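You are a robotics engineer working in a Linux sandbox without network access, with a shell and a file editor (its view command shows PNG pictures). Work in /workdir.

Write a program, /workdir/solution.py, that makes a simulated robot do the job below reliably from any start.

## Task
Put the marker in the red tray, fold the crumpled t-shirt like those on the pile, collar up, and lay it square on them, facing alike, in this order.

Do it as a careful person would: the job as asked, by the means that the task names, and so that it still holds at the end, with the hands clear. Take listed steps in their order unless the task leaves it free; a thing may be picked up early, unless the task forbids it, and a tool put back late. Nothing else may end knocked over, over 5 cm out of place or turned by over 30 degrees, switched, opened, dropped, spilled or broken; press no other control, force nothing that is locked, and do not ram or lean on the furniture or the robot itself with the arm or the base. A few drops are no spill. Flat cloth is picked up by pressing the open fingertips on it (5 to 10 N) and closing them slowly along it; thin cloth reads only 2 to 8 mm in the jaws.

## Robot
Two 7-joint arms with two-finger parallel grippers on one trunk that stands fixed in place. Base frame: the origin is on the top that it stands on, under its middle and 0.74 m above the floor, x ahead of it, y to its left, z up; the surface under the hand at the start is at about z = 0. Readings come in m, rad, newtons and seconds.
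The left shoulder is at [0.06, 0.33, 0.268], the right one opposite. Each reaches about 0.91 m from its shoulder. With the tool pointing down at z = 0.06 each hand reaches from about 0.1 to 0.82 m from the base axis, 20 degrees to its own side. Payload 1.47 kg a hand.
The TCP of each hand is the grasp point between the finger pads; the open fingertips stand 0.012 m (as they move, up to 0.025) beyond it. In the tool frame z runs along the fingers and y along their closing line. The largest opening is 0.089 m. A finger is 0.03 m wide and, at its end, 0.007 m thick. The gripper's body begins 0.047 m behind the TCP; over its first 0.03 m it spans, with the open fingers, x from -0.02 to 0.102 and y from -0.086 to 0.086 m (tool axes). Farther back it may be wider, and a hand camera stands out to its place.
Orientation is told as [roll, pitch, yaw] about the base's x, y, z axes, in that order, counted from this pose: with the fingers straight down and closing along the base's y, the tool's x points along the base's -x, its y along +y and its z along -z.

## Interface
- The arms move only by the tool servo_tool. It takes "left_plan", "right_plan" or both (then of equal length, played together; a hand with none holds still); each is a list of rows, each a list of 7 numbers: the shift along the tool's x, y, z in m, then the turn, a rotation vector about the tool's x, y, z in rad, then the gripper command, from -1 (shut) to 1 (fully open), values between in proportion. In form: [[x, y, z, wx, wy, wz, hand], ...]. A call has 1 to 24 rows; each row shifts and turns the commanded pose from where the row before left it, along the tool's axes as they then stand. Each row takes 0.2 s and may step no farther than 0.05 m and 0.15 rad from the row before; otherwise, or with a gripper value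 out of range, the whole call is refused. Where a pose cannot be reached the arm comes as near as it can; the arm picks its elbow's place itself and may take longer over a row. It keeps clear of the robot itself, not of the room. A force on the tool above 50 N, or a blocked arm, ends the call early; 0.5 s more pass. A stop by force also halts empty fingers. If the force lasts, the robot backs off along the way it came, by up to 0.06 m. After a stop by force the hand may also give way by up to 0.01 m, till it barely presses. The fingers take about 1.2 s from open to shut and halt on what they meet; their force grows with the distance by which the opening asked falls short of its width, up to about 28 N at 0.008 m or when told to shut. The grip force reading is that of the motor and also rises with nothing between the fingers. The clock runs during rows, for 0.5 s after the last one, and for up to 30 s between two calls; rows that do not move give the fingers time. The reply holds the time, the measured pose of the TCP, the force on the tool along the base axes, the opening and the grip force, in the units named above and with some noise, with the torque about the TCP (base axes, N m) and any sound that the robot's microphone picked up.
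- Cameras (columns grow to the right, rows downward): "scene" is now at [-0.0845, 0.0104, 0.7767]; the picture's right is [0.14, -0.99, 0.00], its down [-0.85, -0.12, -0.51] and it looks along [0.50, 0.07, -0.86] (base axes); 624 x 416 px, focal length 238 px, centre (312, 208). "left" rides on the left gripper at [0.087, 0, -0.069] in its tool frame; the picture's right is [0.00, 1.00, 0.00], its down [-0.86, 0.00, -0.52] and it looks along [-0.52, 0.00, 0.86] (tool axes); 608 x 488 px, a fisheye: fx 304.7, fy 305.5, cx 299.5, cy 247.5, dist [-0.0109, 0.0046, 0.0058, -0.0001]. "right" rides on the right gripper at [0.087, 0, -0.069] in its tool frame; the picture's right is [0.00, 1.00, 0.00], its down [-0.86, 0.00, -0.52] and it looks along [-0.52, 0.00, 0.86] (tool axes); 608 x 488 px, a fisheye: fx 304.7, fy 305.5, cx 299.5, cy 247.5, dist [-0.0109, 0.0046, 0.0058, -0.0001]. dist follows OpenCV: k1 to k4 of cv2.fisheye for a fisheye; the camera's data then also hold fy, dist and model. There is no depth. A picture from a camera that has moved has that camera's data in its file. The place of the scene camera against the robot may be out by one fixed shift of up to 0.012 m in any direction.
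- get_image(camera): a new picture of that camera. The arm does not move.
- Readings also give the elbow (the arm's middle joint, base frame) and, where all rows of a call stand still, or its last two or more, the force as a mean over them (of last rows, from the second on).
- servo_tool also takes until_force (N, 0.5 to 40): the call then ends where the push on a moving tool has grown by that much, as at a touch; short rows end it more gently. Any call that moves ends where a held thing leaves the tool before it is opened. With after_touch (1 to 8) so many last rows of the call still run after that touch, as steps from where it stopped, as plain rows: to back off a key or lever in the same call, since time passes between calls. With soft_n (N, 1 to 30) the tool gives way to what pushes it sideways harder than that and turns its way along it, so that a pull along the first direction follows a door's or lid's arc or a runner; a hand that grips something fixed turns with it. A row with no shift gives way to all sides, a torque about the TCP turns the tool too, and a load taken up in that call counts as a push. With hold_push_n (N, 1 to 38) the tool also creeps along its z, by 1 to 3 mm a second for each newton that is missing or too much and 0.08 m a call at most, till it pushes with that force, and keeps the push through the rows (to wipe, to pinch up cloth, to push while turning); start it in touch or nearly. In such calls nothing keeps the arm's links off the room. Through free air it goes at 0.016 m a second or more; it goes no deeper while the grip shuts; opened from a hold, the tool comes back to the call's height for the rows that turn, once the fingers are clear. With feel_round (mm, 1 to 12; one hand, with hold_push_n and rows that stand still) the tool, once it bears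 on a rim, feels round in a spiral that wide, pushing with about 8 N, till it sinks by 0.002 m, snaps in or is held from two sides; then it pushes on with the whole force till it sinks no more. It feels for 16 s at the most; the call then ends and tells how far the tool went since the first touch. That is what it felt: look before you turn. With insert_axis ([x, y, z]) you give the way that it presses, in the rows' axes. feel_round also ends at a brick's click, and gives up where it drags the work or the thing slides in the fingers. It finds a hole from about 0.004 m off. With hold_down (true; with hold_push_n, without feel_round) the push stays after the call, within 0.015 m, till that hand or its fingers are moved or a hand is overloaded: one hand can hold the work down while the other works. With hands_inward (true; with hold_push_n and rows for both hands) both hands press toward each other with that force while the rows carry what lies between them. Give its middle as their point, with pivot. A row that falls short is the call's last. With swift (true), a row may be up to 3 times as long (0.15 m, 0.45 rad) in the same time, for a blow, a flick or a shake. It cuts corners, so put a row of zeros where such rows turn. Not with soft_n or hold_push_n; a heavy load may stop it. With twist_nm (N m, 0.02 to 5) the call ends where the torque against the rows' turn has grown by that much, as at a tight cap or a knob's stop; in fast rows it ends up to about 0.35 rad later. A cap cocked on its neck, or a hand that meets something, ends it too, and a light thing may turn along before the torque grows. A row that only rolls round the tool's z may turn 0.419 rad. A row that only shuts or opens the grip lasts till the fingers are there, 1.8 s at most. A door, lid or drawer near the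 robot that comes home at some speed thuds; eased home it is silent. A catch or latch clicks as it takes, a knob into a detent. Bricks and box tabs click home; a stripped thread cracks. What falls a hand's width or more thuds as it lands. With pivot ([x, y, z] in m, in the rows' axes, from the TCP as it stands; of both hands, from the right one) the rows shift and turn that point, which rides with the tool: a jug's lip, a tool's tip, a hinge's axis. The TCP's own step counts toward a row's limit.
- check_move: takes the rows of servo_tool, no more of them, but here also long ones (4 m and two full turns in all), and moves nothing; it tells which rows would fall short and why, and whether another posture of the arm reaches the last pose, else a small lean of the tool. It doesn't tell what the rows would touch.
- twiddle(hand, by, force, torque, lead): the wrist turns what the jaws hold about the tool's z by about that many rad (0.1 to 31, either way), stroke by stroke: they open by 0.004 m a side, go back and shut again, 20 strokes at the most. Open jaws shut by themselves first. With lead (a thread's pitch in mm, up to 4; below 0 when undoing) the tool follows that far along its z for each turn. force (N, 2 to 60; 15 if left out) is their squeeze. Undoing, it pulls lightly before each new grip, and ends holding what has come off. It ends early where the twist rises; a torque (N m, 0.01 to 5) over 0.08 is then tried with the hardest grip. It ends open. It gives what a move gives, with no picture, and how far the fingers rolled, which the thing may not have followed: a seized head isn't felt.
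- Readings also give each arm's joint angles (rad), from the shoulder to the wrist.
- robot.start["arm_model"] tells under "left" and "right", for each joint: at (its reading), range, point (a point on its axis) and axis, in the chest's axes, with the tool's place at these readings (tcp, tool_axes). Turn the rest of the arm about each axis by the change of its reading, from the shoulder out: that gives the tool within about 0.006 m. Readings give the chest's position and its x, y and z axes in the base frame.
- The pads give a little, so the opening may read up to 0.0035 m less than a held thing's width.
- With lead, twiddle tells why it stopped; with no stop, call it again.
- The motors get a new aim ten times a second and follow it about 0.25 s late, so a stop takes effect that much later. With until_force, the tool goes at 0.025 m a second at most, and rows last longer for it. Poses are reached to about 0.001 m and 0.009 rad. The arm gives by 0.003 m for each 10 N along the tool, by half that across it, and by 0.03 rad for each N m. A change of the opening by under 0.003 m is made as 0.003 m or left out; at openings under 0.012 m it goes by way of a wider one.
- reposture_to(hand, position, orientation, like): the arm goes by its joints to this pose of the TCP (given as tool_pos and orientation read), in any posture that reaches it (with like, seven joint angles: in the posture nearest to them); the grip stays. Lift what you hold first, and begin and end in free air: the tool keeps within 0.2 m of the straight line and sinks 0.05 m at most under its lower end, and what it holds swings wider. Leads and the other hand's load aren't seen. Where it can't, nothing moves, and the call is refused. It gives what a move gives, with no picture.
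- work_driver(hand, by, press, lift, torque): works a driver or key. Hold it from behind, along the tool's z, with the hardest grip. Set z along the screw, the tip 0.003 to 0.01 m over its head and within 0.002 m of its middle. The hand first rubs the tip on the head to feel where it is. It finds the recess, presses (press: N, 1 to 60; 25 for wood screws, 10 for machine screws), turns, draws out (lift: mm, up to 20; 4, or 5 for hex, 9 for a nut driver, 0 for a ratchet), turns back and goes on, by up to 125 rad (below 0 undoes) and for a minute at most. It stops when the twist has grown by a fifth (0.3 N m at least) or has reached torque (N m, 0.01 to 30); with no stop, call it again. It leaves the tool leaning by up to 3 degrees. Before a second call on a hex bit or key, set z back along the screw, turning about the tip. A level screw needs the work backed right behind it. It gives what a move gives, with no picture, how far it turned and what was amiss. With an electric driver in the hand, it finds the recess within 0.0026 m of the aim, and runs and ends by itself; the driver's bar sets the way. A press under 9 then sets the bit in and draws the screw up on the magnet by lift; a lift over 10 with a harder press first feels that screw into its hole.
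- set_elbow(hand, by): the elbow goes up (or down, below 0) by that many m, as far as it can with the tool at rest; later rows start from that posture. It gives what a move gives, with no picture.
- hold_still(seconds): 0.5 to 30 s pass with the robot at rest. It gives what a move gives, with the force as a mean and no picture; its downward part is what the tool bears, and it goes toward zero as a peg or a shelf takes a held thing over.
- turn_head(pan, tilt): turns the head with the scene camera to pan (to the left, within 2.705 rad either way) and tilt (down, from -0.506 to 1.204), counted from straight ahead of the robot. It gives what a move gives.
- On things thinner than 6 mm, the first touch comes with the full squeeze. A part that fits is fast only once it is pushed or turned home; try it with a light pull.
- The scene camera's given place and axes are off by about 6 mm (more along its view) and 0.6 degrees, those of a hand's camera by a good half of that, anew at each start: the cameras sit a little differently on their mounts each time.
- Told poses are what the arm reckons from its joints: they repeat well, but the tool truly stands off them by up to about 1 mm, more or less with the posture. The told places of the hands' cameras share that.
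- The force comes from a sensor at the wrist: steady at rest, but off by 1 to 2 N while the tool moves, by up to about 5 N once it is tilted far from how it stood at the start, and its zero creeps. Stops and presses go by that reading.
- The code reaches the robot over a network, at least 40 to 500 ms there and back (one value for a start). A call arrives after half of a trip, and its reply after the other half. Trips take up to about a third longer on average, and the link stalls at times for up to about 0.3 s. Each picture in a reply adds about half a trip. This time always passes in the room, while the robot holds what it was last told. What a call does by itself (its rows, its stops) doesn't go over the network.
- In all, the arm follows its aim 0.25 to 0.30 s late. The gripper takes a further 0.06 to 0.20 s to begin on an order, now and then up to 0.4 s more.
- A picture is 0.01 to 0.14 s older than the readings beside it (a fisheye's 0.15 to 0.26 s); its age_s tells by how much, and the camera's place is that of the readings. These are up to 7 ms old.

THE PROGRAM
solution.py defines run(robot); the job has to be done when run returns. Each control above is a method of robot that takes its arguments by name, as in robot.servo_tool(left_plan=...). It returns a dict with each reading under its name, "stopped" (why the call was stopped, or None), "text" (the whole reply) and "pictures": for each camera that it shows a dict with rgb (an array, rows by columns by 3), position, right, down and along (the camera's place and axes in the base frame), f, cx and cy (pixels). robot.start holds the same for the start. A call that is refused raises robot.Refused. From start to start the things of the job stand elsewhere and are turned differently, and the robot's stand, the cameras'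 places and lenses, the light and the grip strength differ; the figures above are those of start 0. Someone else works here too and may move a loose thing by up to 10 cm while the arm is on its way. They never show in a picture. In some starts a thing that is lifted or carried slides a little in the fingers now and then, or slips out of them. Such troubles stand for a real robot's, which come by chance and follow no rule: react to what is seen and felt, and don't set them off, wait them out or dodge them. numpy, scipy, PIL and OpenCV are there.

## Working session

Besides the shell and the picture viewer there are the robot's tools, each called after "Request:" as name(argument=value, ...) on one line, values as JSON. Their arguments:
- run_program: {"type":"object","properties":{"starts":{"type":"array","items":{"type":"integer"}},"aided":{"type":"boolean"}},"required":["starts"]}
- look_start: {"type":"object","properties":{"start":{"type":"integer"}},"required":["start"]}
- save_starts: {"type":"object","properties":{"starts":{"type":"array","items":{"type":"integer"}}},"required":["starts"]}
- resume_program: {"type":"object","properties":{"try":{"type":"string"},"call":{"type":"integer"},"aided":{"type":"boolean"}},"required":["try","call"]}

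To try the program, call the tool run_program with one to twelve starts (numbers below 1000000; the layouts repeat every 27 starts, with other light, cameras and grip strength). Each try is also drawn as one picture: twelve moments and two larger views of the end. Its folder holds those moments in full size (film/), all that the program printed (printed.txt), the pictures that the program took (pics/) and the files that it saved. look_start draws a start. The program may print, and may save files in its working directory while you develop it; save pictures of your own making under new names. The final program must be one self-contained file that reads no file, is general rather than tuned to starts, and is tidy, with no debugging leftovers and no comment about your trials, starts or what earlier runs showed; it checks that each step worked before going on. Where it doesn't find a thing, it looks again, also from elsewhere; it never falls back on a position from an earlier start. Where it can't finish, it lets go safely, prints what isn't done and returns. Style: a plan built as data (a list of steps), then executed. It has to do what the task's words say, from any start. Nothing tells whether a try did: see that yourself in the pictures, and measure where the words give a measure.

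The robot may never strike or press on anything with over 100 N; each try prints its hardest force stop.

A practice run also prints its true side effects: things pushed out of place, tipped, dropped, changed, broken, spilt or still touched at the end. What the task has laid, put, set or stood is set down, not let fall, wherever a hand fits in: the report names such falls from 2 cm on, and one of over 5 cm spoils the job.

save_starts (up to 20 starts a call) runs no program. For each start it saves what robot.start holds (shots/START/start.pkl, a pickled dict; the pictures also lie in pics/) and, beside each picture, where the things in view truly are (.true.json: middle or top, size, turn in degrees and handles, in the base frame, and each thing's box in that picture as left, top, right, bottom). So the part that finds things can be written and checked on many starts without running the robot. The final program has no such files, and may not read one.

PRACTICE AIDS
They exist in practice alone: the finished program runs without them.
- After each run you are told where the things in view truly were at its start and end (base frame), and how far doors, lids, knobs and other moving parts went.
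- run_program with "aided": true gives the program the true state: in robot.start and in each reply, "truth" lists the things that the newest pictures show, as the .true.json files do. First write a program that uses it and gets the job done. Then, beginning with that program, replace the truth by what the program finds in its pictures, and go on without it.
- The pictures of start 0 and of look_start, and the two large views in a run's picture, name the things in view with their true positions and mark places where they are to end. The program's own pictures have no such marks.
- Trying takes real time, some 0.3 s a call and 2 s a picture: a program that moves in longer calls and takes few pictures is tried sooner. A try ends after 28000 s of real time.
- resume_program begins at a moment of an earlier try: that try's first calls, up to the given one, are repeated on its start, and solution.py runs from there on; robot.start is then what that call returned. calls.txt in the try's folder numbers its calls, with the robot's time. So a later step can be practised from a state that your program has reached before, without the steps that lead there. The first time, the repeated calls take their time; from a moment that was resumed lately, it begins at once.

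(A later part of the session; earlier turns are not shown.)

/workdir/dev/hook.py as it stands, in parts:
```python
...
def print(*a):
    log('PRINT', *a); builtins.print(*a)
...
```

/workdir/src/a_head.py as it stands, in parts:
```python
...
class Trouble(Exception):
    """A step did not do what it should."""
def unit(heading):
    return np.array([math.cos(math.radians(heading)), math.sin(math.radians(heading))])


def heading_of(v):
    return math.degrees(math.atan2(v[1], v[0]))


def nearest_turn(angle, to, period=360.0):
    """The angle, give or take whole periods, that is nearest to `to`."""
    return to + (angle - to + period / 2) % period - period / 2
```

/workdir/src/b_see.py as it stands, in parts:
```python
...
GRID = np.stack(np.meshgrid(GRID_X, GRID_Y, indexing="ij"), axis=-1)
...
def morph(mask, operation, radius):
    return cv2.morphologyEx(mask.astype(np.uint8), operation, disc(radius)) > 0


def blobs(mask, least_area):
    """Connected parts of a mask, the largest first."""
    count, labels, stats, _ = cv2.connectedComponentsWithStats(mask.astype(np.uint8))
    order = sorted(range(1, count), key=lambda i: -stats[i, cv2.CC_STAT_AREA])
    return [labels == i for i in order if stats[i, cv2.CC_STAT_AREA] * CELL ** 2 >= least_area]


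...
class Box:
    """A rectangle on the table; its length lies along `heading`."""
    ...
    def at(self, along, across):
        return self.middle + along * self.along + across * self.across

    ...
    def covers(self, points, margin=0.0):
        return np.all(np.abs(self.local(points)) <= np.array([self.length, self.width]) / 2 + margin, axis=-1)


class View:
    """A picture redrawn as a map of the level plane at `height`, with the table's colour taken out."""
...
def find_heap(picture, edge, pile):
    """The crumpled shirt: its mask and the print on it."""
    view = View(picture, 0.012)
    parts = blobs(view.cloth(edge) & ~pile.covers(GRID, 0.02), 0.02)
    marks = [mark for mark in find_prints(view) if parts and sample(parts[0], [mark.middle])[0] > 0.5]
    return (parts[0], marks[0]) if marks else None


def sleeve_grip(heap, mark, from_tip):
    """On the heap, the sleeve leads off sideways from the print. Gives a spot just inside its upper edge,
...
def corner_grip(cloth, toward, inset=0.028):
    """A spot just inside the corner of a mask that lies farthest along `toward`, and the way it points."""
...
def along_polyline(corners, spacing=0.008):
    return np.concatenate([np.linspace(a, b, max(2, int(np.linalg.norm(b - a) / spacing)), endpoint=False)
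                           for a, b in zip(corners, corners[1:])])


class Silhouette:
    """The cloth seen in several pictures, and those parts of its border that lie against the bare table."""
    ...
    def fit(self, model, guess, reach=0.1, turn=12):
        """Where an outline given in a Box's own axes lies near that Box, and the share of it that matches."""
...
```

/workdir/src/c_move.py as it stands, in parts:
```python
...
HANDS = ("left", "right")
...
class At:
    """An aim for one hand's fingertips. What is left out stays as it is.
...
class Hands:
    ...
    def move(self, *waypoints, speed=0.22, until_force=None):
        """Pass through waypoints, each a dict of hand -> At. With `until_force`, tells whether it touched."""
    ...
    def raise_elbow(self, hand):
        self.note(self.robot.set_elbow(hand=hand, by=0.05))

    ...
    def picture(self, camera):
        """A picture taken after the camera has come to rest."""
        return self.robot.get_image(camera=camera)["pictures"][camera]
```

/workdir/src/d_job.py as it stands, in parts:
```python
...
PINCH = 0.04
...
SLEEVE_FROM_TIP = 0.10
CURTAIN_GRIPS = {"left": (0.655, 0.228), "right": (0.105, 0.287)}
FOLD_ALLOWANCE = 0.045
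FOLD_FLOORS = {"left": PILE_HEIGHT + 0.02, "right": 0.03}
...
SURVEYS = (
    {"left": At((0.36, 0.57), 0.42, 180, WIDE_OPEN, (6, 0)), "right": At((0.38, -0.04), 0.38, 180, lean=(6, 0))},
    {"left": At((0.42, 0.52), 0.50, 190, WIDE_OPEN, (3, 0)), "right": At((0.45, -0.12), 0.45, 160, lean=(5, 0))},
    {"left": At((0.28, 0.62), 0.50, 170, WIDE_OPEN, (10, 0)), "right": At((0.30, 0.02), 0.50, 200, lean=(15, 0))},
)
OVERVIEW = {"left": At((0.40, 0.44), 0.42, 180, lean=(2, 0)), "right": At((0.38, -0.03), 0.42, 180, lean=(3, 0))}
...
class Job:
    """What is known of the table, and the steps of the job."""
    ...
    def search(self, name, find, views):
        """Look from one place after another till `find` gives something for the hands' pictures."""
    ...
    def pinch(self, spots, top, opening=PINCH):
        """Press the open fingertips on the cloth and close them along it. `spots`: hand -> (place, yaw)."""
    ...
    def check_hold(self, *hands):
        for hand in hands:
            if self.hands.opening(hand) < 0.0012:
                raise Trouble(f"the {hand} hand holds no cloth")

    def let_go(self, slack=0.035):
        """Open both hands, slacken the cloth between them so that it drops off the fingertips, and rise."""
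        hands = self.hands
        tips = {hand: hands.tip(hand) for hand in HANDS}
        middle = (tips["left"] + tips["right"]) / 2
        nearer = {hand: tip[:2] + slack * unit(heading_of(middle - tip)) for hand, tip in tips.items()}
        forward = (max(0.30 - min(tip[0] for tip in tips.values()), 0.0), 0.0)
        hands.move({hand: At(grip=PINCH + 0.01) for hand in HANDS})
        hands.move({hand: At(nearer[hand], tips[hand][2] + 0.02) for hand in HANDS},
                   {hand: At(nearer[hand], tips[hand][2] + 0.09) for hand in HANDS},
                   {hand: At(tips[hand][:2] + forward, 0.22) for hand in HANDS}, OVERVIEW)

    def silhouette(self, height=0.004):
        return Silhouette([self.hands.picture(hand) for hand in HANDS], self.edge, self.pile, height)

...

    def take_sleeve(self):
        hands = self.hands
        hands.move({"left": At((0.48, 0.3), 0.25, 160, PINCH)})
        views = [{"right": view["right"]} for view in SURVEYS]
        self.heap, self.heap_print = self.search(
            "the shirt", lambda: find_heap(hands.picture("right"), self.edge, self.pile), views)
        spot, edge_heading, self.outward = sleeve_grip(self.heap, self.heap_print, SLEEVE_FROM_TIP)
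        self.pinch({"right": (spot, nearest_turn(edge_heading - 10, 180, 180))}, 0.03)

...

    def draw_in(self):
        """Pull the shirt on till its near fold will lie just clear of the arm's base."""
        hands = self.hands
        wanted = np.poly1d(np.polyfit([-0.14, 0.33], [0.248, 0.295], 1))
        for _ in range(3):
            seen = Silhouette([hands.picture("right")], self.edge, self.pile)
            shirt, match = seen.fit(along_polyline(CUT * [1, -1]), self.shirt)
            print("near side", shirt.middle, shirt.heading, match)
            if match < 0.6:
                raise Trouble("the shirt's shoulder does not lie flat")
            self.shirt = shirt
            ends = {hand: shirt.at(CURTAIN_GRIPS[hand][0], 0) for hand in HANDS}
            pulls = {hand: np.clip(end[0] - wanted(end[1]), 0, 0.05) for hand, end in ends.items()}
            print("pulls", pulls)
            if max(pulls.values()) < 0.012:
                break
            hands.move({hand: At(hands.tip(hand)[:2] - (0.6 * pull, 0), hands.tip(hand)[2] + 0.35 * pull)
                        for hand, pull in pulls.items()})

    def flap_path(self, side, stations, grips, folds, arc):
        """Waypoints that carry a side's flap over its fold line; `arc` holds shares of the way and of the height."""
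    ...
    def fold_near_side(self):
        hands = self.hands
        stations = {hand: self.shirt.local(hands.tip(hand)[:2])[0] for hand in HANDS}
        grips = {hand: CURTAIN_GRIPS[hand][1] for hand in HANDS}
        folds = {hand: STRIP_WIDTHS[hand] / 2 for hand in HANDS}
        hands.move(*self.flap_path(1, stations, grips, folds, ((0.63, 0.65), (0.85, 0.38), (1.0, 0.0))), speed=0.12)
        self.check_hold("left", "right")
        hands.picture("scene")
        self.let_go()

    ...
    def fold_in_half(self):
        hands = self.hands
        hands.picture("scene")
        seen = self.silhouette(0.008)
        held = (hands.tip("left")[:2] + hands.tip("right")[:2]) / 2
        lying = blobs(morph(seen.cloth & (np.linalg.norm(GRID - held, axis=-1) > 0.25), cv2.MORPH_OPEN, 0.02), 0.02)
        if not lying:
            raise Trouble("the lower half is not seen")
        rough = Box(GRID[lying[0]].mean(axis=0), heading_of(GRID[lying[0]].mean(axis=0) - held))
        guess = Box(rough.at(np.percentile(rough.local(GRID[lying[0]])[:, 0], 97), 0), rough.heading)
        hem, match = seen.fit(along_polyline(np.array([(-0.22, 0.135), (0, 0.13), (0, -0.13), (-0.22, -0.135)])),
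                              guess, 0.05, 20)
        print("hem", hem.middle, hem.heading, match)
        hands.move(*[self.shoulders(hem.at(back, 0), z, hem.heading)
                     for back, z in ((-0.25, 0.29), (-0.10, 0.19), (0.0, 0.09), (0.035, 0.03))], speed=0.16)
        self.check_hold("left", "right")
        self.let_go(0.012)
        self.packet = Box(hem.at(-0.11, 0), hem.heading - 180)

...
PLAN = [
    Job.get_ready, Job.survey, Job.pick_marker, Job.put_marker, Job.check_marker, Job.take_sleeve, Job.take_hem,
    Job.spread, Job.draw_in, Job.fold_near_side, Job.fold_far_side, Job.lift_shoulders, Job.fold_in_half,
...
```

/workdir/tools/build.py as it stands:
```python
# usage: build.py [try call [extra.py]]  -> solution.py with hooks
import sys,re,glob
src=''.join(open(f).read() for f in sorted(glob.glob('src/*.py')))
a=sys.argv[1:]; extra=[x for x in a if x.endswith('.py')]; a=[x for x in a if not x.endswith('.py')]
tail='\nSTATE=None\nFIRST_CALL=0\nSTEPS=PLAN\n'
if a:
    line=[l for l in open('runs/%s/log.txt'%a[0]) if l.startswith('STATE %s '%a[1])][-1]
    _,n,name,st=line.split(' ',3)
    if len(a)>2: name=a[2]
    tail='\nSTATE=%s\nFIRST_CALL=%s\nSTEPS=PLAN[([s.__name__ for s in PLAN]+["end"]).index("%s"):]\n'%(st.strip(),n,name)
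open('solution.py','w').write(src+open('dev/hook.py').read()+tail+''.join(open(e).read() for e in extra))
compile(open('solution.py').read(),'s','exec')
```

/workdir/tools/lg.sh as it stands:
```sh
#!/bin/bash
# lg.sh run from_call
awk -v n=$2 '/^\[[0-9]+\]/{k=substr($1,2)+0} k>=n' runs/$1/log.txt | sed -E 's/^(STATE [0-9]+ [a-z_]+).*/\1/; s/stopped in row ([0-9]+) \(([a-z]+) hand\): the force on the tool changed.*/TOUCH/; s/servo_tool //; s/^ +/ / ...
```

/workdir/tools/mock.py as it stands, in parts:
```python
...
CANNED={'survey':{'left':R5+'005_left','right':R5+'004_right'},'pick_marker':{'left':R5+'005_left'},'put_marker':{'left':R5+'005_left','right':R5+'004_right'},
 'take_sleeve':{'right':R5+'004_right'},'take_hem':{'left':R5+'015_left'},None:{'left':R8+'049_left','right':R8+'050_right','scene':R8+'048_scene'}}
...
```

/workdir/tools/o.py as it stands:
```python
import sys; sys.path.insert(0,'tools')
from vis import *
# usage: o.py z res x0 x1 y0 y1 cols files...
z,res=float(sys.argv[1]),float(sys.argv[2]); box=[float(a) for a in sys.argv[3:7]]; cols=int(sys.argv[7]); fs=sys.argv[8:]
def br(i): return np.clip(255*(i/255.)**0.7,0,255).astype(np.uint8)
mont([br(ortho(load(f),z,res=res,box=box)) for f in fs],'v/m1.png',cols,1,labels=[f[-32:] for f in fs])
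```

View /workdir/v/m1.png

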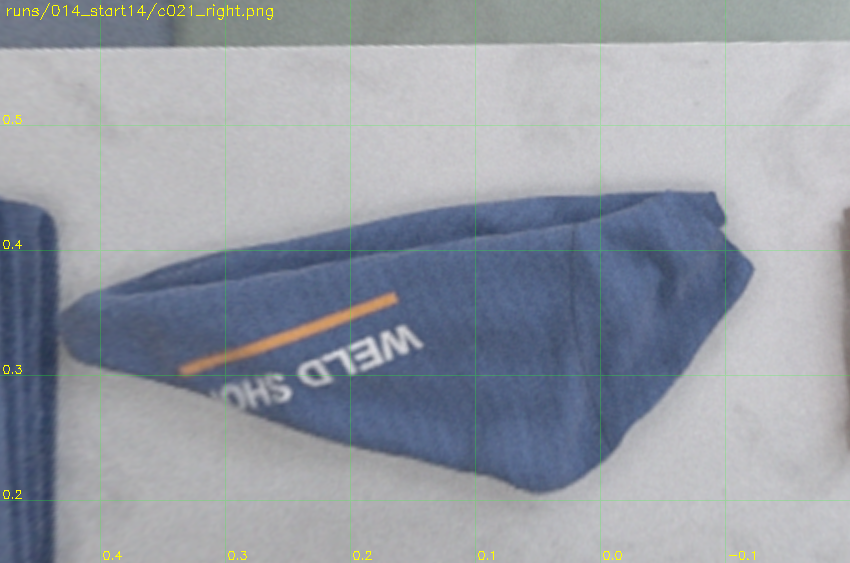

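```bash
cd /workdir && cp src/d_job.py dev/d_job_v1.txt && python3 - <<'EOF'
s=open('src/d_job.py').read()
a=s.index('    def take_sleeve(self):'); b=s.index('    def draw_in(self):')
new='''    def take_heap(self):
        """The right hand takes the sleeve that lies on top, and the left hand the heap's other end."""
        hands = self.hands
        heap, mark = self.search("the shirt", lambda: find_heap(hands.picture("right"), self.edge, self.pile),
                                 (OVERVIEW, *SURVEYS))
        sleeve, edge_heading, outward = sleeve_grip(heap, mark, SLEEVE_FROM_TIP)
        cloth = View(hands.picture("left"), 0.02).cloth(self.edge) & ~self.pile.covers(GRID, 0.015)
        end, heading = corner_grip(cloth & morph(heap, cv2.MORPH_DILATE, 0.02), -unit(outward), 0.03)
        print("heap", sleeve, edge_heading, end, heading)
        self.pinch({"right": (sleeve, nearest_turn(edge_heading - 10, 180, 180)),
                    "left": (end, nearest_turn(heading, 250, 180))}, 0.045)

    def shake_out(self):
        """Hang the shirt up, so that it unrolls, and trail its lowest corner on to the table."""
        hands = self.hands
        tips = {hand: hands.tip(hand)[:2] for hand in HANDS}
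        span, heading = np.linalg.norm(tips["left"] - tips["right"]), heading_of(tips["left"] - tips["right"])
        yaws = {hand: hands.state[hand][3] - heading for hand in HANDS}

        def held(place, z, heading):
            return {hand: At(place + side * span / 2 * unit(heading), z, yaws[hand] + heading)
                    for hand, side in (("left", 1), ("right", -1))}

        hands.move(held((tips["left"] + tips["right"]) / 2 + (0.04, 0), 0.2, heading),
                   held((self.edge + 0.02, 0.12), 0.56, 80))
        self.check_hold("left", "right")
        hands.picture("scene")
        hands.move(held((self.edge + 0.03, 0.10), 0.42, 75), held((0.33, 0.11), 0.28, 70),
                   held((self.edge - 0.31, 0.14), 0.30, 68))
        hands.picture("scene")
        hands.move({"left": At((0.28, 0.31), 0.05), "right": At(z=0.2)})
        hands.move({"left": At(grip=0.06)})
        hands.move({"left": At(z=0.16)}, {"left": At((self.edge - 0.09, 0.12), 0.25, 180, PINCH)})
        self.check_hold("right")

    def take_hem(self):
        hands = self.hands
        seen = Silhouette([hands.picture("left")], self.edge, self.pile)
        hands.picture("scene")
        tip, heading = corner_grip(blobs(seen.cloth, 0.01)[0], unit(-22), 0.0)
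        corner, match = seen.fit(along_polyline(HEM_CORNER, 0.005), Box(tip, heading + 45), 0.025, 24)
        print("hem corner", tip, heading, corner.middle, corner.heading, match)
        if match < 0.8:
            raise Trouble("no corner of the hem lies flat")
        self.pinch({"left": (corner.at(-0.02, 0.022), corner.heading + 180)}, 0.025)

    def tension(self):
        """How hard the cloth between the hands pulls."""
        line = unit(heading_of(self.hands.tip("left") - self.hands.tip("right")))
        forces = self.hands.reading["right_contact_force"], self.hands.reading["left_contact_force"]
        return np.subtract(*forces)[:2] @ line / 2

    def spread(self):
        """Hang the shirt out beyond the table's edge and draw it back over the edge, which smooths it."""
        hands = self.hands
        tray_side = max(self.tray.at(a * self.tray.length / 2, b * self.tray.width / 2)[1]
                        for a in (-1, 1) for b in (-1, 1))
        right = tray_side + 0.15
        span = 0.56
        out = self.edge + 0.12
        hands.move({"left": At(hands.tip("left")[:2] + (0.03, 0.08), 0.2), "right": At((0.32, right - 0.10), 0.30)},
                   {"left": At((0.52, right + span - 0.11), 0.53, 270), "right": At((0.52, right - 0.10), 0.53, 160)})
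        self.check_hold("left", "right")
        hands.move({"left": At((out + 0.03, right + span - 0.06), 0.53), "right": At((out + 0.03, right - 0.06), 0.53)},
                   {"left": At((out, right + span - 0.015), 0.40), "right": At((out, right - 0.015), 0.40)})
        print("tension", self.tension())
        span += np.clip((1.3 - self.tension()) / STRETCH, -0.025, 0.015)
        for hand in HANDS:
            hands.raise_elbow(hand)
        hands.picture("scene")
        left = right + span
        hands.move({"left": At((self.edge + 0.06, left), 0.075), "right": At((self.edge + 0.06, right), 0.055)},
                   {"left": At((0.38, left), 0.075), "right": At((0.30, right + 0.005), 0.055, 130)})
        hands.move({"left": At((0.225, left), 0.165), "right": At((0.15, right + 0.003), 0.21, 95)})
        self.check_hold("left", "right")
        self.shirt = Box((0.28, right - 0.11), 86)

'''
s=s[:a]+new+s[b:]
s=s.replace("Job.take_sleeve, Job.take_hem,","Job.take_heap, Job.shake_out, Job.take_hem,")
s=s.replace("FOLD_ALLOWANCE = 0.045","STRETCH = 90.0\nHEM_CORNER = np.array([(-0.09, 0.0), (0.0, 0.0), (0.0, 0.09)])\nFOLD_ALLOWANCE = 0.045")
open('src/d_job.py','w').write(s)
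EOF
cat tools/mock.py tools/canned.py; grep -n STATE runs/014_start14/log.txt | cut -c1-60; grep -n STATE runs/014_start4/log.txt | cut -c1-60
```

```text
import sys,os,pickle,inspect; sys.path.insert(0,'/workdir/tools'); sys.path.insert(0,'/workdir/dev')
import numpy as np, vis
from lib import Arm,MODEL,from_rpy,rpy,Rot
R5='/workdir/runs/005_start14/pics/'; R8='/workdir/runs/008_start14/pics/'
CANNED={'survey':{'left':R5+'005_left','right':R5+'004_right'},'pick_marker':{'left':R5+'005_left'},'put_marker':{'left':R5+'005_left','right':R5+'004_right'},
 'take_sleeve':{'right':R5+'004_right'},'take_hem':{'left':R5+'015_left'},None:{'left':R8+'049_left','right':R8+'050_right','scene':R8+'048_scene'}}
if os.path.exists('/workdir/tools/canned.py'): exec(open('/workdir/tools/canned.py').read())
def seg(a,b,c,d):
    t=np.linspace(0,1,9)[:,None]; P=a+t*(b-a); Q=c+t*(d-c)
    return np.linalg.norm(P[:,None]-Q[None],axis=2).min()
class Mock:
    class Refused(Exception): pass
    def __init__(s,state=None):
        s.start=pickle.load(open('/workdir/shots/14/start.pkl','rb')); s.t=0
        s.arm={h:Arm(MODEL[h]) for h in MODEL}; s.p={h:np.array(s.start[h+'_tool_pos']) for h in MODEL}
        s.R={h:from_rpy(s.start[h+'_orientation']) for h in MODEL}; s.q={h:np.array(s.start[h+'_joint angles']) for h in MODEL}; s.w={h:0.089 for h in MODEL}
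        if state:
            for h in MODEL:
                s.p[h],s.R[h]=G['tool_pose'](np.array(state[h][1])); s.w[h]=max(state[h][1][6],0.003); s.q[h]=s.arm[h].ik(s.p[h],s.R[h],[0,-0.4,0,1.9,0,1.5,0],300)[0]
            s.start=s.reply()
    def step(s): return [f.function for f in inspect.stack() if f.filename=='sol' and f.function not in('call','run')]
    def reply(s,stopped=None):
        r={'clock':s.t,'stopped':stopped}
        for h in MODEL: r.update({h+'_tool_pos':s.p[h].round(4).tolist(),h+'_orientation':rpy(s.R[h]).tolist(),h+'_gripper_width':s.w[h],h+'_contact_force':[0,0,0],h+'_joint angles':s.q[h].tolist(),h+'_finger_force':0})
        return r
    def reposture_to(s,hand,position,orientation,like):
        s.p[hand]=np.array(position); s.R[hand]=from_rpy(orientation); s.q[hand],e=s.arm[hand].ik(s.p[hand],s.R[hand],like,300); s.t+=4
        return s.reply()
    def links(s,h):
        c,C,P,A=s.arm[h].fk(s.q[h]); b=P[0]*[1,1,0]
        return [(b,P[0],0.06),(P[0],P[3],0.06),(P[3],P[4],0.05),(P[4],P[6],0.05),(P[6],c-0.06*C[:,2],0.045),(c-0.07*C[:,2],c-0.07*C[:,2]+0.08*C[:,0],0.025),(c-0.06*C[:,2],c+0.02*C[:,2],0.02)]
    def servo_tool(s,until_force=None,**k):
        plans={h:k[h+'_plan'] for h in MODEL if h+'_plan' in k}; n=len(next(iter(plans.values()))); assert 1<=n<=24
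        worst={}; gap=(1,); names=s.step()
        for i in range(n):
            for h,rows in plans.items():
                r=rows[i]; assert np.linalg.norm(r[:3])<=0.05 and np.linalg.norm(r[3:6])<=0.15,r
                s.p[h]=s.p[h]+s.R[h]@r[:3]; s.R[h]=s.R[h]@Rot.from_rotvec(r[3:6]).as_matrix()
                s.w[h]=max((r[6]+1)*0.0445,0.02 if any('marker' in x for x in names) else 0.003)
                s.q[h],e=s.arm[h].ik(s.p[h],s.R[h],s.q[h])
                if e>0.002: worst[h]=(round(e,3),s.p[h].round(2),s.q[h].round(2))
            for h in MODEL:
                ex=s.arm[h].fk(s.q[h])[2][2][0]
                if ex<-0.085: worst[h+' elbow']=min(worst.get(h+' elbow',0),round(float(ex),3))
            L,R=s.links('left'),s.links('right')
            gap=min([gap]+[(round(seg(a,b,c,d)-r1-r2,3),i1,i2) for i1,(a,b,r1) in enumerate(L) for i2,(c,d,r2) in enumerate(R)])
        s.t+=0.2*n+0.6
        if worst or gap[0]<0.05: print('MOCK',names[-1],worst,gap)
        if until_force:
            for h in plans:
                if s.p[h][2]<0.028: s.p[h][2]=0.028; s.t+=1.2; return s.reply('touch')
        return s.reply()
    def set_elbow(s,hand,by):
        import math
        d=s.p[hand][:2]-[0.06,0.33 if hand=='left' else -0.33]; q=s.q[hand].copy(); q[0]=math.atan2(d[1],d[0])*(-1 if hand=='left' else 1); q[2]=q[4]=0
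        s.q[hand]=s.arm[hand].ik(s.p[hand],s.R[hand],q,200)[0]; return s.reply()
    def turn_head(s,**k): return s.reply()
    def hold_still(s,seconds): s.t+=seconds; return s.reply()
    def get_image(s,camera):
        f=None
        for name in s.step():
            f=f or CANNED.get(name,{}).get(camera)
        if isinstance(f,list): f=f.pop(0) if len(f)>1 else f[0]
        return {'pictures':{camera:vis.load((f or CANNED[None][camera])+'.png')}}
G={}; exec(compile(open('/workdir/solution.py').read(),'sol','exec'),G)
os.makedirs('/tmp/mock',exist_ok=True); os.chdir('/tmp/mock'); os.system('rm -f /tmp/mock/*')
G['STEPS']=[x for x in G['STEPS'] if x.__name__ not in ['check_marker']+sys.argv[1:]]
G['find_pile']=lambda p,e:(G['Box']((0.277,0.589),1,0.372,0.286),G['Box']((0.35,0.589),1,0.01,0.17))
m=Mock(G['STATE'] and G['STATE'][1]); G['run'](m); print('time',m.t)
R10='/workdir/runs/010_start14/'
def both(a,b): return {'left':R10+'c%03d_left'%a,'right':R10+'c%03d_right'%b}
CANNED.update({'survey':both(3,4),'pick_marker':{'left':[R10+'c005_left',R10+'c007_left']},'put_marker':both(18,13),'take_sleeve':both(0,21),'take_hem':both(26,0),
 'draw_in':both(0,37),'fold_far_side':both(43,44),'lift_shoulders':both(53,54),'fold_in_half':both(61,62),'measure_packet':both(67,68)})
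1:STATE 0 get_ready ({'edge': None, 'pile': None, 'pile_prin
6:STATE 2 survey ({'edge': None, 'pile': None, 'pile_print':
11:STATE 4 pick_marker ({'edge': 0.5719044862997986, 'pile':
26:STATE 11 put_marker ({'edge': 0.5719044862997986, 'pile':
39:STATE 17 check_marker ({'edge': 0.5719044862997986, 'pile
42:STATE 18 take_sleeve ({'edge': 0.5719044862997986, 'pile'
55:STATE 24 take_hem ({'edge': 0.5719044862997986, 'pile': (
68:STATE 29 spread ({'edge': 0.5719044862997986, 'pile': ('B
88:STATE 36 draw_in ({'edge': 0.5719044862997986, 'pile': ('
107:STATE 41 fold_near_side ({'edge': 0.5719044862997986, 'p
119:STATE 45 fold_far_side ({'edge': 0.5719044862997986, 'pi
144:STATE 54 lift_shoulders ({'edge': 0.5719044862997986, 'p
163:STATE 61 fold_in_half ({'edge': 0.5719044862997986, 'pil
180:STATE 67 measure_packet ({'edge': 0.5719044862997986, 'p
186:STATE 69 tow_to_pile ({'edge': 0.5719044862997986, 'pile
214:STATE 82 end ({'edge': 0.5719044862997986, 'pile': ('Box
215:STATE 33 spread ({'edge': 0.5719044862997986, 'pile': ('
1:STATE 0 get_ready ({'edge': None, 'pile': None, 'pile_prin
6:STATE 2 survey ({'edge': None, 'pile': None, 'pile_print':
11:STATE 4 pick_marker ({'edge': 0.4769430266609427, 'pile':
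26:STATE 11 put_marker ({'edge': 0.4769430266609427, 'pile':
39:STATE 17 check_marker ({'edge': 0.4769430266609427, 'pile
42:STATE 18 take_sleeve ({'edge': 0.4769430266609427, 'pile'
55:STATE 24 take_hem ({'edge': 0.4769430266609427, 'pile': (
68:STATE 29 spread ({'edge': 0.4769430266609427, 'pile': ('B
88:STATE 36 draw_in ({'edge': 0.4769430266609427, 'pile': ('
```

```bash
cd /workdir && python3 - <<'EOF'
s=open('src/d_job.py').read()
a=s.index('    def let_go(self'); b=s.index('    def silhouette(self')
new='''    def draw_together(self, by, rise=0.0):
        tips = {hand: self.hands.tip(hand) for hand in HANDS}
        middle = (tips["left"] + tips["right"]) / 2
        return {hand: At(tip[:2] + by / 2 * unit(heading_of(middle - tip)), tip[2] + rise) for hand, tip in tips.items()}

    def let_go(self):
        """Slacken the cloth between the hands, so that it cannot hook on the fingertips, open them and rise."""
        hands = self.hands
        for _ in range(2):
            print("ease", self.tension())
            if self.tension() > 0.4:
                hands.move(self.draw_together(min(self.tension() / STRETCH, 0.025)), speed=0.05)
        hands.move({hand: At(grip=PINCH + 0.01) for hand in HANDS})
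        forward = (max(0.30 - min(hands.tip(hand)[0] for hand in HANDS), 0.0), 0.0)
        hands.move(self.draw_together(0.02, 0.02), self.draw_together(0.02, 0.09),
                   {hand: At(hands.tip(hand)[:2] + forward, 0.22) for hand in HANDS}, OVERVIEW)

'''
s=s[:a]+new+s[b:]
s=s.replace("self.let_go(0.012)","self.let_go()")
s=s.replace('''        hands.move(*self.flap_path(1, stations, grips, folds, ((0.63, 0.65), (0.85, 0.38), (1.0, 0.0))), speed=0.12)
''','''        hands.move({"right": At(yaw=190)},
                   *self.flap_path(1, stations, grips, folds, ((0.63, 0.65), (0.85, 0.38), (1.0, 0.0))), speed=0.12)
''')
open('src/d_job.py','w').write(s)
EOF
cat > dev/x5.py <<'EOF'
def look(self):
    self.hands.picture("left"); self.hands.picture("right"); self.hands.picture("scene")
STEPS = STEPS[:[s.__name__ for s in STEPS].index("fold_near_side") + 1] + [look]
EOF
cat >> tools/canned.py <<'EOF'
R14='/workdir/runs/014_start14/'
CANNED['take_heap']={'left':R14+'c003_left','right':R14+'c021_right'}
EOF
sed -i 's/raise Trouble("no corner of the hem lies flat")/raise Trouble("no corner of the hem lies flat")/' src/d_job.py
python3 tools/build.py dev/x5.py && sed -e 's/if match < 0.8:/if match < -1:/' -i solution.py && python3 tools/mock.py; python3 tools/build.py dev/x5.py
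```

```text
MOCK take_heap {'right elbow': -0.095} (np.float64(0.195), 4, 0)
heap [ 0.3074 -0.0471] -36.193207305564705 [0.3507 0.3903] 97.09461422854793
MOCK take_heap {'left elbow': -0.091} (np.float64(0.337), 3, 3)
MOCK shake_out {'right elbow': -0.127} (np.float64(0.296), 2, 3)
MOCK shake_out {'right elbow': -0.131} (np.float64(0.252), 2, 3)
MOCK shake_out {'right elbow': -0.13} (np.float64(0.252), 2, 3)
MOCK shake_out {'left elbow': -0.119, 'right elbow': -0.13} (np.float64(0.204), 2, 3)
hem corner [ 0.4754 -0.1158] -38.33328990353441 [ 0.481  -0.1126] 14.290750738985475 0.8055555555555556
MOCK take_hem {'right elbow': -0.13} (np.float64(0.041), 2, 3)
MOCK take_hem {'right elbow': -0.13} (np.float64(0.04), 2, 3)
MOCK take_hem {'right elbow': -0.13} (np.float64(0.04), 2, 3)
MOCK spread {'right elbow': -0.127} (np.float64(0.045), 2, 3)
tension 0.0
near side [ 0.2656 -0.1289] 86.4982330283297 1.0
pulls {'left': np.float64(0.0), 'right': np.float64(0.012432928412384914)}
near side [ 0.2627 -0.1281] 86.07429232839472 1.0
pulls {'left': np.float64(0.0), 'right': np.float64(0.01026764410318537)}
ease 0.0
ease 0.0
time 82.4
```

Request:
run_program(starts=[14,4], aided=true)

```text
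start 14: the program ran to its end; ended at 106 s after 58 calls; force stops 0; side effects: none; picture: runs/016_start14/film.png
truly, at the start (base frame, m): marker middle [0.521, 0.473, 0.01], turned 78.0 degrees; red tray top [0.343, -0.26, 0.004], turned 91.0 degrees; blue work t-shirt middle [0.352, 0.154, 0.02], its own corners (two of the hem, then the upper outer ends) [[0.428, -0.099, 0.01], [0.367, 0.095, 0.001], [0.333, 0.195, 0.02], [0.362, -0.111, 0.006]], the middle of its top edge [0.324, 0.108, 0.002], 25% lying open; red tray middle [0.343, -0.26, 0.013], turned 91.0 degrees; folded blue t-shirt middle [0.277, 0.589, 0.029], turned 91.0 degrees; folded blue t-shirt middle [0.271, 0.583, 0.01], turned 89.0 degrees
truly, at the end (base frame, m): marker middle [0.34, -0.266, 0.014], turned -179.0 degrees; red tray top [0.343, -0.26, 0.004], turned 91.0 degrees; blue work t-shirt middle [0.322, 0.14, 0.008], its own corners (two of the hem, then the upper outer ends) [[0.269, 0.501, 0.046], [0.558, 0.466, 0.012], [0.588, -0.075, -0.03], [0.229, -0.042, 0.015]], the middle of its top edge [0.237, -0.143, 0.002], 73% lying open
heap [ 0.3074 -0.0451] -36.193207305564705 [0.3493 0.4061] 94.31526182695745
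hem corner [0.4701 0.0731] -35.918532335066544 [0.4777 0.0606] 4.581467664933457 1.0
tension 1.5499999999999998
near side [ 0.2315 -0.159 ] 81.9235014013064 0.9767441860465116
pulls {'left': np.float64(0.012551178527924589), 'right': np.float64(0.0)}
near side [ 0.2328 -0.1552] 81.2262611916211 1.0
pulls {'left': np.float64(0.02152853080901085), 'right': np.float64(0.0)}
near side [ 0.2266 -0.1523] 80.67078690903448 1.0
pulls {'left': np.float64(0.021408710204317227), 'right': np.float64(0.0)}
ease 0.5322660771279664
ease 0.28743593750518337

start 4: the program ran to its end; ended at 118 s after 57 calls; force stops 0; side effects: none; picture: runs/016_start4/film.png
truly, at the start (base frame, m): marker middle [0.407, 0.454, 0.01], turned 76.0 degrees; red tray top [0.245, -0.21, 0.004], turned 81.0 degrees; blue work t-shirt middle [0.252, 0.154, 0.02], its own corners (two of the hem, then the upper outer ends) [[0.328, -0.099, 0.01], [0.267, 0.095, 0.001], [0.233, 0.195, 0.02], [0.262, -0.111, 0.006]], the middle of its top edge [0.224, 0.108, 0.002], 25% lying open; folded blue t-shirt middle [0.177, 0.589, 0.029], turned 91.0 degrees; red tray middle [0.245, -0.21, 0.013], turned 81.0 degrees; folded blue t-shirt middle [0.171, 0.583, 0.01], turned 89.0 degrees
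truly, at the end (base frame, m): marker middle [0.249, -0.215, 0.014], turned 171.0 degrees; red tray top [0.245, -0.21, 0.004], turned 81.0 degrees; blue work t-shirt middle [0.307, 0.203, -0.002], its own corners (two of the hem, then the upper outer ends) [[0.178, 0.577, 0.044], [0.482, 0.523, -0.075], [0.48, 0.004, -0.141], [0.197, 0.017, 0.01]], the middle of its top edge [0.247, -0.079, 0.002], 67% lying open
heap [ 0.2136 -0.0452] -36.869897645844006 [0.2531 0.3875] 99.8520016983748
hem corner [0.3766 0.1131] -32.27818552301203 [0.386  0.1069] 12.497852795690266 1.0
tension 1.3
near side [ 0.2797 -0.0952] 79.1891712244858 1.0
pulls {'left': np.float64(0.05), 'right': np.float64(0.03661763039454946)}
near side [ 0.2573 -0.0927] 81.15684317384891 1.0
pulls {'left': np.float64(0.04051223615318389), 'right': np.float64(0.010306858739142777)}
near side [ 0.2163 -0.1057] 86.65684317384893 0.696969696969697
pulls {'left': np.float64(0.0), 'right': np.float64(0.0)}
ease 0.6480460010741655
ease 0.297183714754945
```

```bash
cd /workdir; bash tools/lg.sh 016_start14 19 | cut -c1-170; ls runs/016_start14/*.png | tr '\n' ' ' | sed 's/runs\/016_start14\///g'
```

```text
[19] rows=18 t=32.1 real=50 
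 l [0.3989,0.4409,0.446] [0.0,2.0,180.0] F [-0.2,0.3,-0.9] w 0.0405 E -0.004
 r [0.3794,-0.0304,0.4441] [0.0,3.0,180.0] F [0.0,0.2,0.0] w 0.0888 E 0.0641
[20] pic c020_right 0.159
 TRUTH {'top_z': 0.055,'own_corners': [[0.428,-0.099,0.01],[0.367,0.095,0.001],[0.333,0.195,0.02],[0.362,-0.111,0.006]],'neck': [0.324,0.108,0.002]}
[21] pic c021_left 0.191
PRINT heap [ 0.3074 -0.0451] -36.193207305564705 [0.3493 0.4061] 94.31526182695745
[22] rows=15 t=36.3 real=59 
 l [0.3488,0.4063,0.0713] [-0.0,0.0,-85.0] F [-0.4,-0.3,-0.3] w 0.0405 E 0.025
 r [0.3076,-0.0462,0.0696] [0.0,0.0,134.0] F [0.2,0.3,0.1] w 0.04 E 0.0911
[23] rows=3 t=39.0 real=82 TOUCH
 r [0.3081,-0.0465,0.0261] [0.0,0.0,134.0] F [-0.6,-0.3,2.9] w 0.04 E 0.1471
[24] rows=3 t=41.8 real=124 TOUCH
 l [0.3486,0.4062,0.0294] [-0.0,-0.0,-85.0] F [-0.6,-0.7,4.2] w 0.0368 E 0.0777
[25] rows=2 t=48.0 real=221 
 l [0.3489,0.4058,0.0292] [-0.0,-0.0,-85.0] F [-0.5,-0.2,5.3] w 0.008 E 0.079
 r [0.3093,-0.0454,0.0269] [-0.0,0.0,134.0] F [-0.2,0.4,5.1] w 0.0036 E 0.148
STATE 25 shake_out
[26] rows=15 t=52.5 real=283 
 l [0.6173,0.3409,0.5827] [30.0,1.0,-90.0] F [-0.4,-0.6,-0.8] w 0.0076 E 0.1409
 r [0.5416,-0.1081,0.5832] [-26.0,6.0,127.0] F [-0.9,0.3,0.1] w 0.0036 E 0.1272
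[27] pic c027_scene 0.043
 TRUTH {'top_z': 0.589,'own_corners': [[0.637,0.169,0.1],[0.667,0.329,0.252],[0.617,0.314,0.376],[0.571,-0.163,0.533]],'neck': [0.554,0.085,0.379]}
[28] rows=14 t=56.8 real=328 
 l [0.3517,0.3499,0.3235] [-13.0,-4.0,-102.0] F [-0.4,-0.4,-0.9] w 0.0071 E -0.014
 r [0.1803,-0.0648,0.3249] [12.0,9.0,118.0] F [1.3,0.5,-0.8] w 0.0036 E -0.0869
[29] pic c029_scene 0.035
 TRUTH {'top_z': 0.33,'own_corners': [[0.459,0.065,0.016],[0.401,0.35,0.002],[0.322,0.32,0.117],[0.183,-0.129,0.273]],'neck': [0.207,0.121,0.116]}
[30] rows=6 t=59.5 real=357 
 l [0.2845,0.3094,0.0729] [-11.0,-1.0,-102.0] F [-0.6,0.1,0.4] w 0.0071 E -0.0069
 r [0.1805,-0.0651,0.2239] [12.0,10.0,118.0] F [1.1,0.3,-0.9] w 0.0036 E -0.091
[31] rows=1 t=61.1 real=368 
 l [0.2846,0.3088,0.073] [-11.0,-1.0,-102.0] F [-0.7,0.0,0.2] w 0.0596 E -0.0069
[32] rows=14 t=65.3 real=398 
 l [0.4818,0.1184,0.2737] [-0.0,0.0,180.0] F [-0.1,-0.3,-0.1] w 0.0396 E 0.1019
STATE 32 take_hem
[33] pic c033_left 0.2
 TRUTH {'top_z': 0.222,'own_corners': [[0.473,0.062,0.015],[0.402,0.35,0.002],[0.281,0.308,0.004],[0.182,-0.131,0.175]],'neck': [0.193,0.063,0.002]}
[34] pic c034_scene 0.04
PRINT hem corner [0.4701 0.0731] -35.918532335066544 [0.4777 0.0606] 4.581467664933457 1.0
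[35] rows=6 t=67.7 real=421 
 l [0.4559,0.0813,0.0473] [-0.0,0.0,-175.0] F [-0.3,0.2,-0.1] w 0.0396 E 0.1659
[36] rows=2 t=69.6 real=435 TOUCH
 l [0.456,0.0813,0.0265] [-0.0,0.0,-175.0] F [0.0,0.0,2.3] w 0.04 E 0.177
[37] rows=2 t=75.4 real=511 
 l [0.4565,0.0815,0.0273] [-0.0,1.0,-175.0] F [0.4,0.4,4.5] w 0.0056 E 0.1758
STATE 37 spread
[38] rows=17 t=80.2 real=561 
 l [0.5155,0.3965,0.5528] [12.0,2.0,-90.0] F [-0.4,-1.4,-0.9] w 0.0052 E 0.1212
 r [0.5129,-0.1546,0.554] [-10.0,12.0,159.0] F [-0.5,1.1,-0.3] w 0.0036 E 0.127
[39] rows=9 t=82.6 real=582 
 l [0.685,0.4897,0.4232] [19.0,5.0,-89.0] F [-0.4,-1.9,-0.4] w 0.0052 E 0.224
 r [0.6839,-0.0719,0.4241] [-17.0,18.0,157.0] F [-1.0,1.2,0.4] w 0.0036 E 0.2248
PRINT tension 1.5499999999999998
[40] set_elbow rows=0 t=83.5 real=589 
 l [0.6851,0.4895,0.422] [19.0,5.0,-89.0] F [-0.1,-1.7,-0.3] w 0.0052 E 0.224
[41] set_elbow rows=0 t=84.4 real=593 
 r [0.6834,-0.0713,0.423] [-17.0,18.0,157.0] F [-0.9,1.5,-0.1] w 0.0036 E 0.2262
[42] pic c042_scene 0.038
 TRUTH {'top_z': 0.426,'own_corners': [[0.697,0.51,0.394],[0.692,0.517,-0.048],[0.639,0.022,-0.199],[0.725,-0.078,0.364]],'neck': [0.691,-0.116,0.145]}
[43] rows=16 t=88.4 real=627 
 l [0.3798,0.5028,0.0977] [0.0,-0.0,-90.0] F [0.2,-1.6,-0.6] w 0.0052 E 0.06
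 r [0.2994,-0.0483,0.0797] [-0.0,0.0,130.0] F [0.7,1.6,0.3] w 0.0036 E 0.0729
[44] rows=5 t=90.0 real=645 
 l [0.2312,0.5099,0.1871] [-14.0,-15.0,-88.0] F [-0.4,-2.4,0.7] w 0.0048 E -0.053
 r [0.1506,-0.0446,0.2343] [4.0,11.0,96.0] F [1.4,2.8,-0.7] w 0.0036 E -0.0641
STATE 44 draw_in
[45] pic c045_right 0.183
 TRUTH {'top_z': 0.233,'own_corners': [[0.225,0.519,0.151],[0.574,0.457,0.012],[0.587,-0.084,-0.042],[0.167,-0.076,0.173]],'neck': [0.243,-0.136,0.014]}
PRINT near side [ 0.2315 -0.159 ] 81.9235014013064 0.9767441860465116
PRINT pulls {'left': np.float64(0.012551178527924589),'right': np.float64(0.0)}
[46] rows=1 t=91.2 real=657 
 l [0.2242,0.5103,0.1909] [-15.0,-16.0,-88.0] F [-0.6,-2.5,0.3] w 0.0048 E -0.057
 r [0.1514,-0.0451,0.2339] [4.0,11.0,96.0] F [1.1,2.7,-1.1] w 0.0036 E -0.0621
[47] pic c047_right 0.168
 TRUTH {'top_z': 0.233,'own_corners': [[0.218,0.519,0.155],[0.574,0.457,0.012],[0.589,-0.084,-0.041],[0.167,-0.077,0.173]],'neck': [0.243,-0.136,0.015]}
PRINT near side [ 0.2328 -0.1552] 81.2262611916211 1.0
PRINT pulls {'left': np.float64(0.02152853080901085),'right': np.float64(0.0)}
[48] rows=1 t=92.3 real=668 
 l [0.2116,0.5112,0.198] [-16.0,-18.0,-87.0] F [-0.2,-2.3,0.4] w 0.0048 E -0.0619
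 r [0.1514,-0.0451,0.2339] [4.0,11.0,96.0] F [1.0,2.5,-0.9] w 0.0036 E -0.0621
[49] pic c049_right 0.159
 TRUTH {'top_z': 0.233,'own_corners': [[0.205,0.519,0.162],[0.573,0.457,0.012],[0.59,-0.083,-0.038],[0.167,-0.076,0.173]],'neck': [0.241,-0.136,0.014]}
PRINT near side [ 0.2266 -0.1523] 80.67078690903448 1.0
PRINT pulls {'left': np.float64(0.021408710204317227),'right': np.float64(0.0)}
[50] rows=1 t=93.5 real=681 
 l [0.199,0.512,0.2051] [-16.0,-21.0,-87.0] F [-0.3,-2.2,0.3] w 0.0048 E -0.0661
 r [0.1513,-0.0451,0.2339] [4.0,11.0,96.0] F [1.0,2.4,-0.8] w 0.0036 E -0.0621
STATE 50 fold_near_side
[51] rows=23 t=98.7 real=745 
 l [0.2557,0.4949,0.0833] [-5.0,-4.0,-90.0] F [-0.6,-0.2,0.1] w 0.0048 E -0.0449
 r [0.2053,-0.0589,0.0549] [0.0,0.0,-170.0] F [0.2,0.8,0.1] w 0.0036 E 0.0381
[52] pic c052_scene 0.033
 TRUTH {'top_z': 0.071,'own_corners': [[0.255,0.512,0.049],[0.558,0.466,0.012],[0.588,-0.075,-0.03],[0.228,-0.045,0.016]],'neck': [0.237,-0.143,0.002]}
PRINT ease 0.5322660771279664
[53] rows=1 t=99.7 real=762 
 l [0.2555,0.4916,0.0833] [-5.0,-4.0,-90.0] F [-0.8,-0.2,0.3] w 0.0048 E -0.0471
 r [0.2061,-0.0565,0.0547] [0.0,0.0,-170.0] F [0.1,0.3,0.2] w 0.0036 E 0.0411
PRINT ease 0.28743593750518337
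[54] rows=1 t=101.3 real=781 
 l [0.2555,0.4916,0.0832] [-5.0,-4.0,-90.0] F [-0.4,-0.3,0.4] w 0.0504 E -0.0471
 r [0.2062,-0.0562,0.0547] [0.0,0.0,-170.0] F [0.1,0.2,0.4] w 0.05 E 0.0411
[55] rows=19 t=105.8 real=800 
 l [0.3994,0.4397,0.4439] [0.0,2.0,180.0] F [-0.1,-0.4,0.3] w 0.0504 E -0.0051
 r [0.3785,-0.0293,0.445] [0.0,3.0,180.0] F [-0.1,0.2,0.3] w 0.05 E 0.0729
STATE 55 look
[56] pic c056_left 0.202
 TRUTH {'top_z': 0.065,'own_corners': [[0.269,0.501,0.046],[0.558,0.466,0.012],[0.588,-0.075,-0.03],[0.229,-0.042,0.015]],'neck': [0.237,-0.143,0.002]}
[57] pic c057_right 0.172
[58] pic c058_scene 0.035
STATE 58 end
c003_left.png c004_right.png c005_left.png c007_left.png c013_right.png c018_left.png c020_right.png c021_left.png c027_scene.png c029_scene.png c033_left.png c034_scene.png c042_scene.png c045_right.png c047_right.png c049_right.png c052_scene.png c056_left.png c057_right.png c058_scene.png film.png 
```

View /workdir/runs/016_start14/film.png

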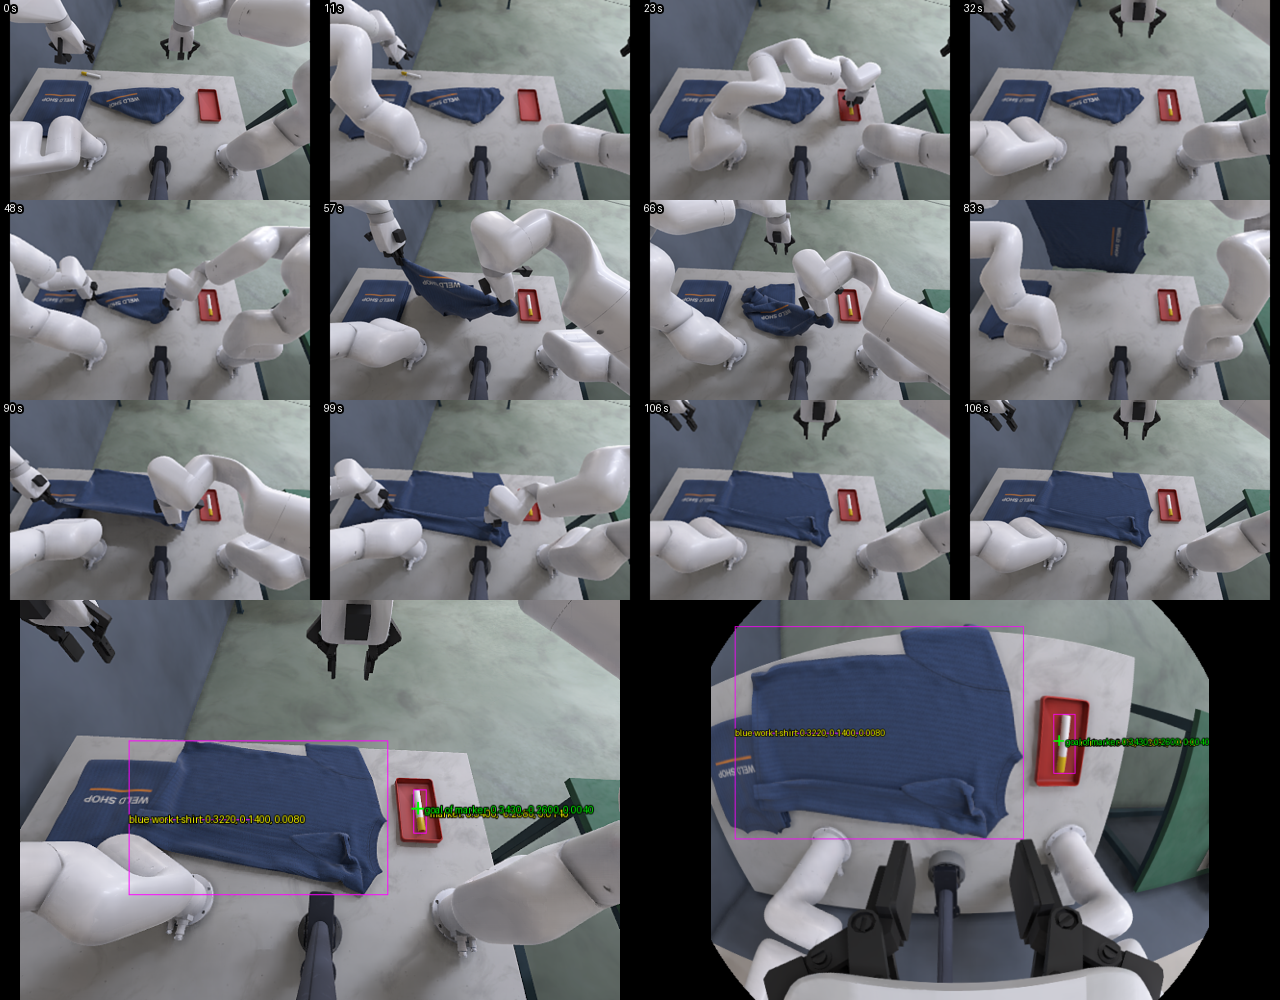

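```bash
cd /workdir && ls runs/016_start4/*.png | tr '\n' ' ' | sed 's/runs\/016_start4\///g'; python3 tools/o.py 0.006 0.00125 0.03 0.62 -0.22 0.62 2 runs/016_start14/c033_left.png runs/016_start4/c033_left.png runs/016_start14/c056_left.png runs/016_start14/c057_right.png runs/016_start4/c055_left.png runs/016_start4/c056_right.png
```

```text
c003_left.png c004_right.png c005_left.png c007_left.png c013_right.png c018_left.png c020_right.png c021_left.png c027_scene.png c029_scene.png c033_left.png c034_scene.png c042_scene.png c045_right.png c047_right.png c049_right.png c051_scene.png c055_left.png c056_right.png c057_scene.png film.png 
```

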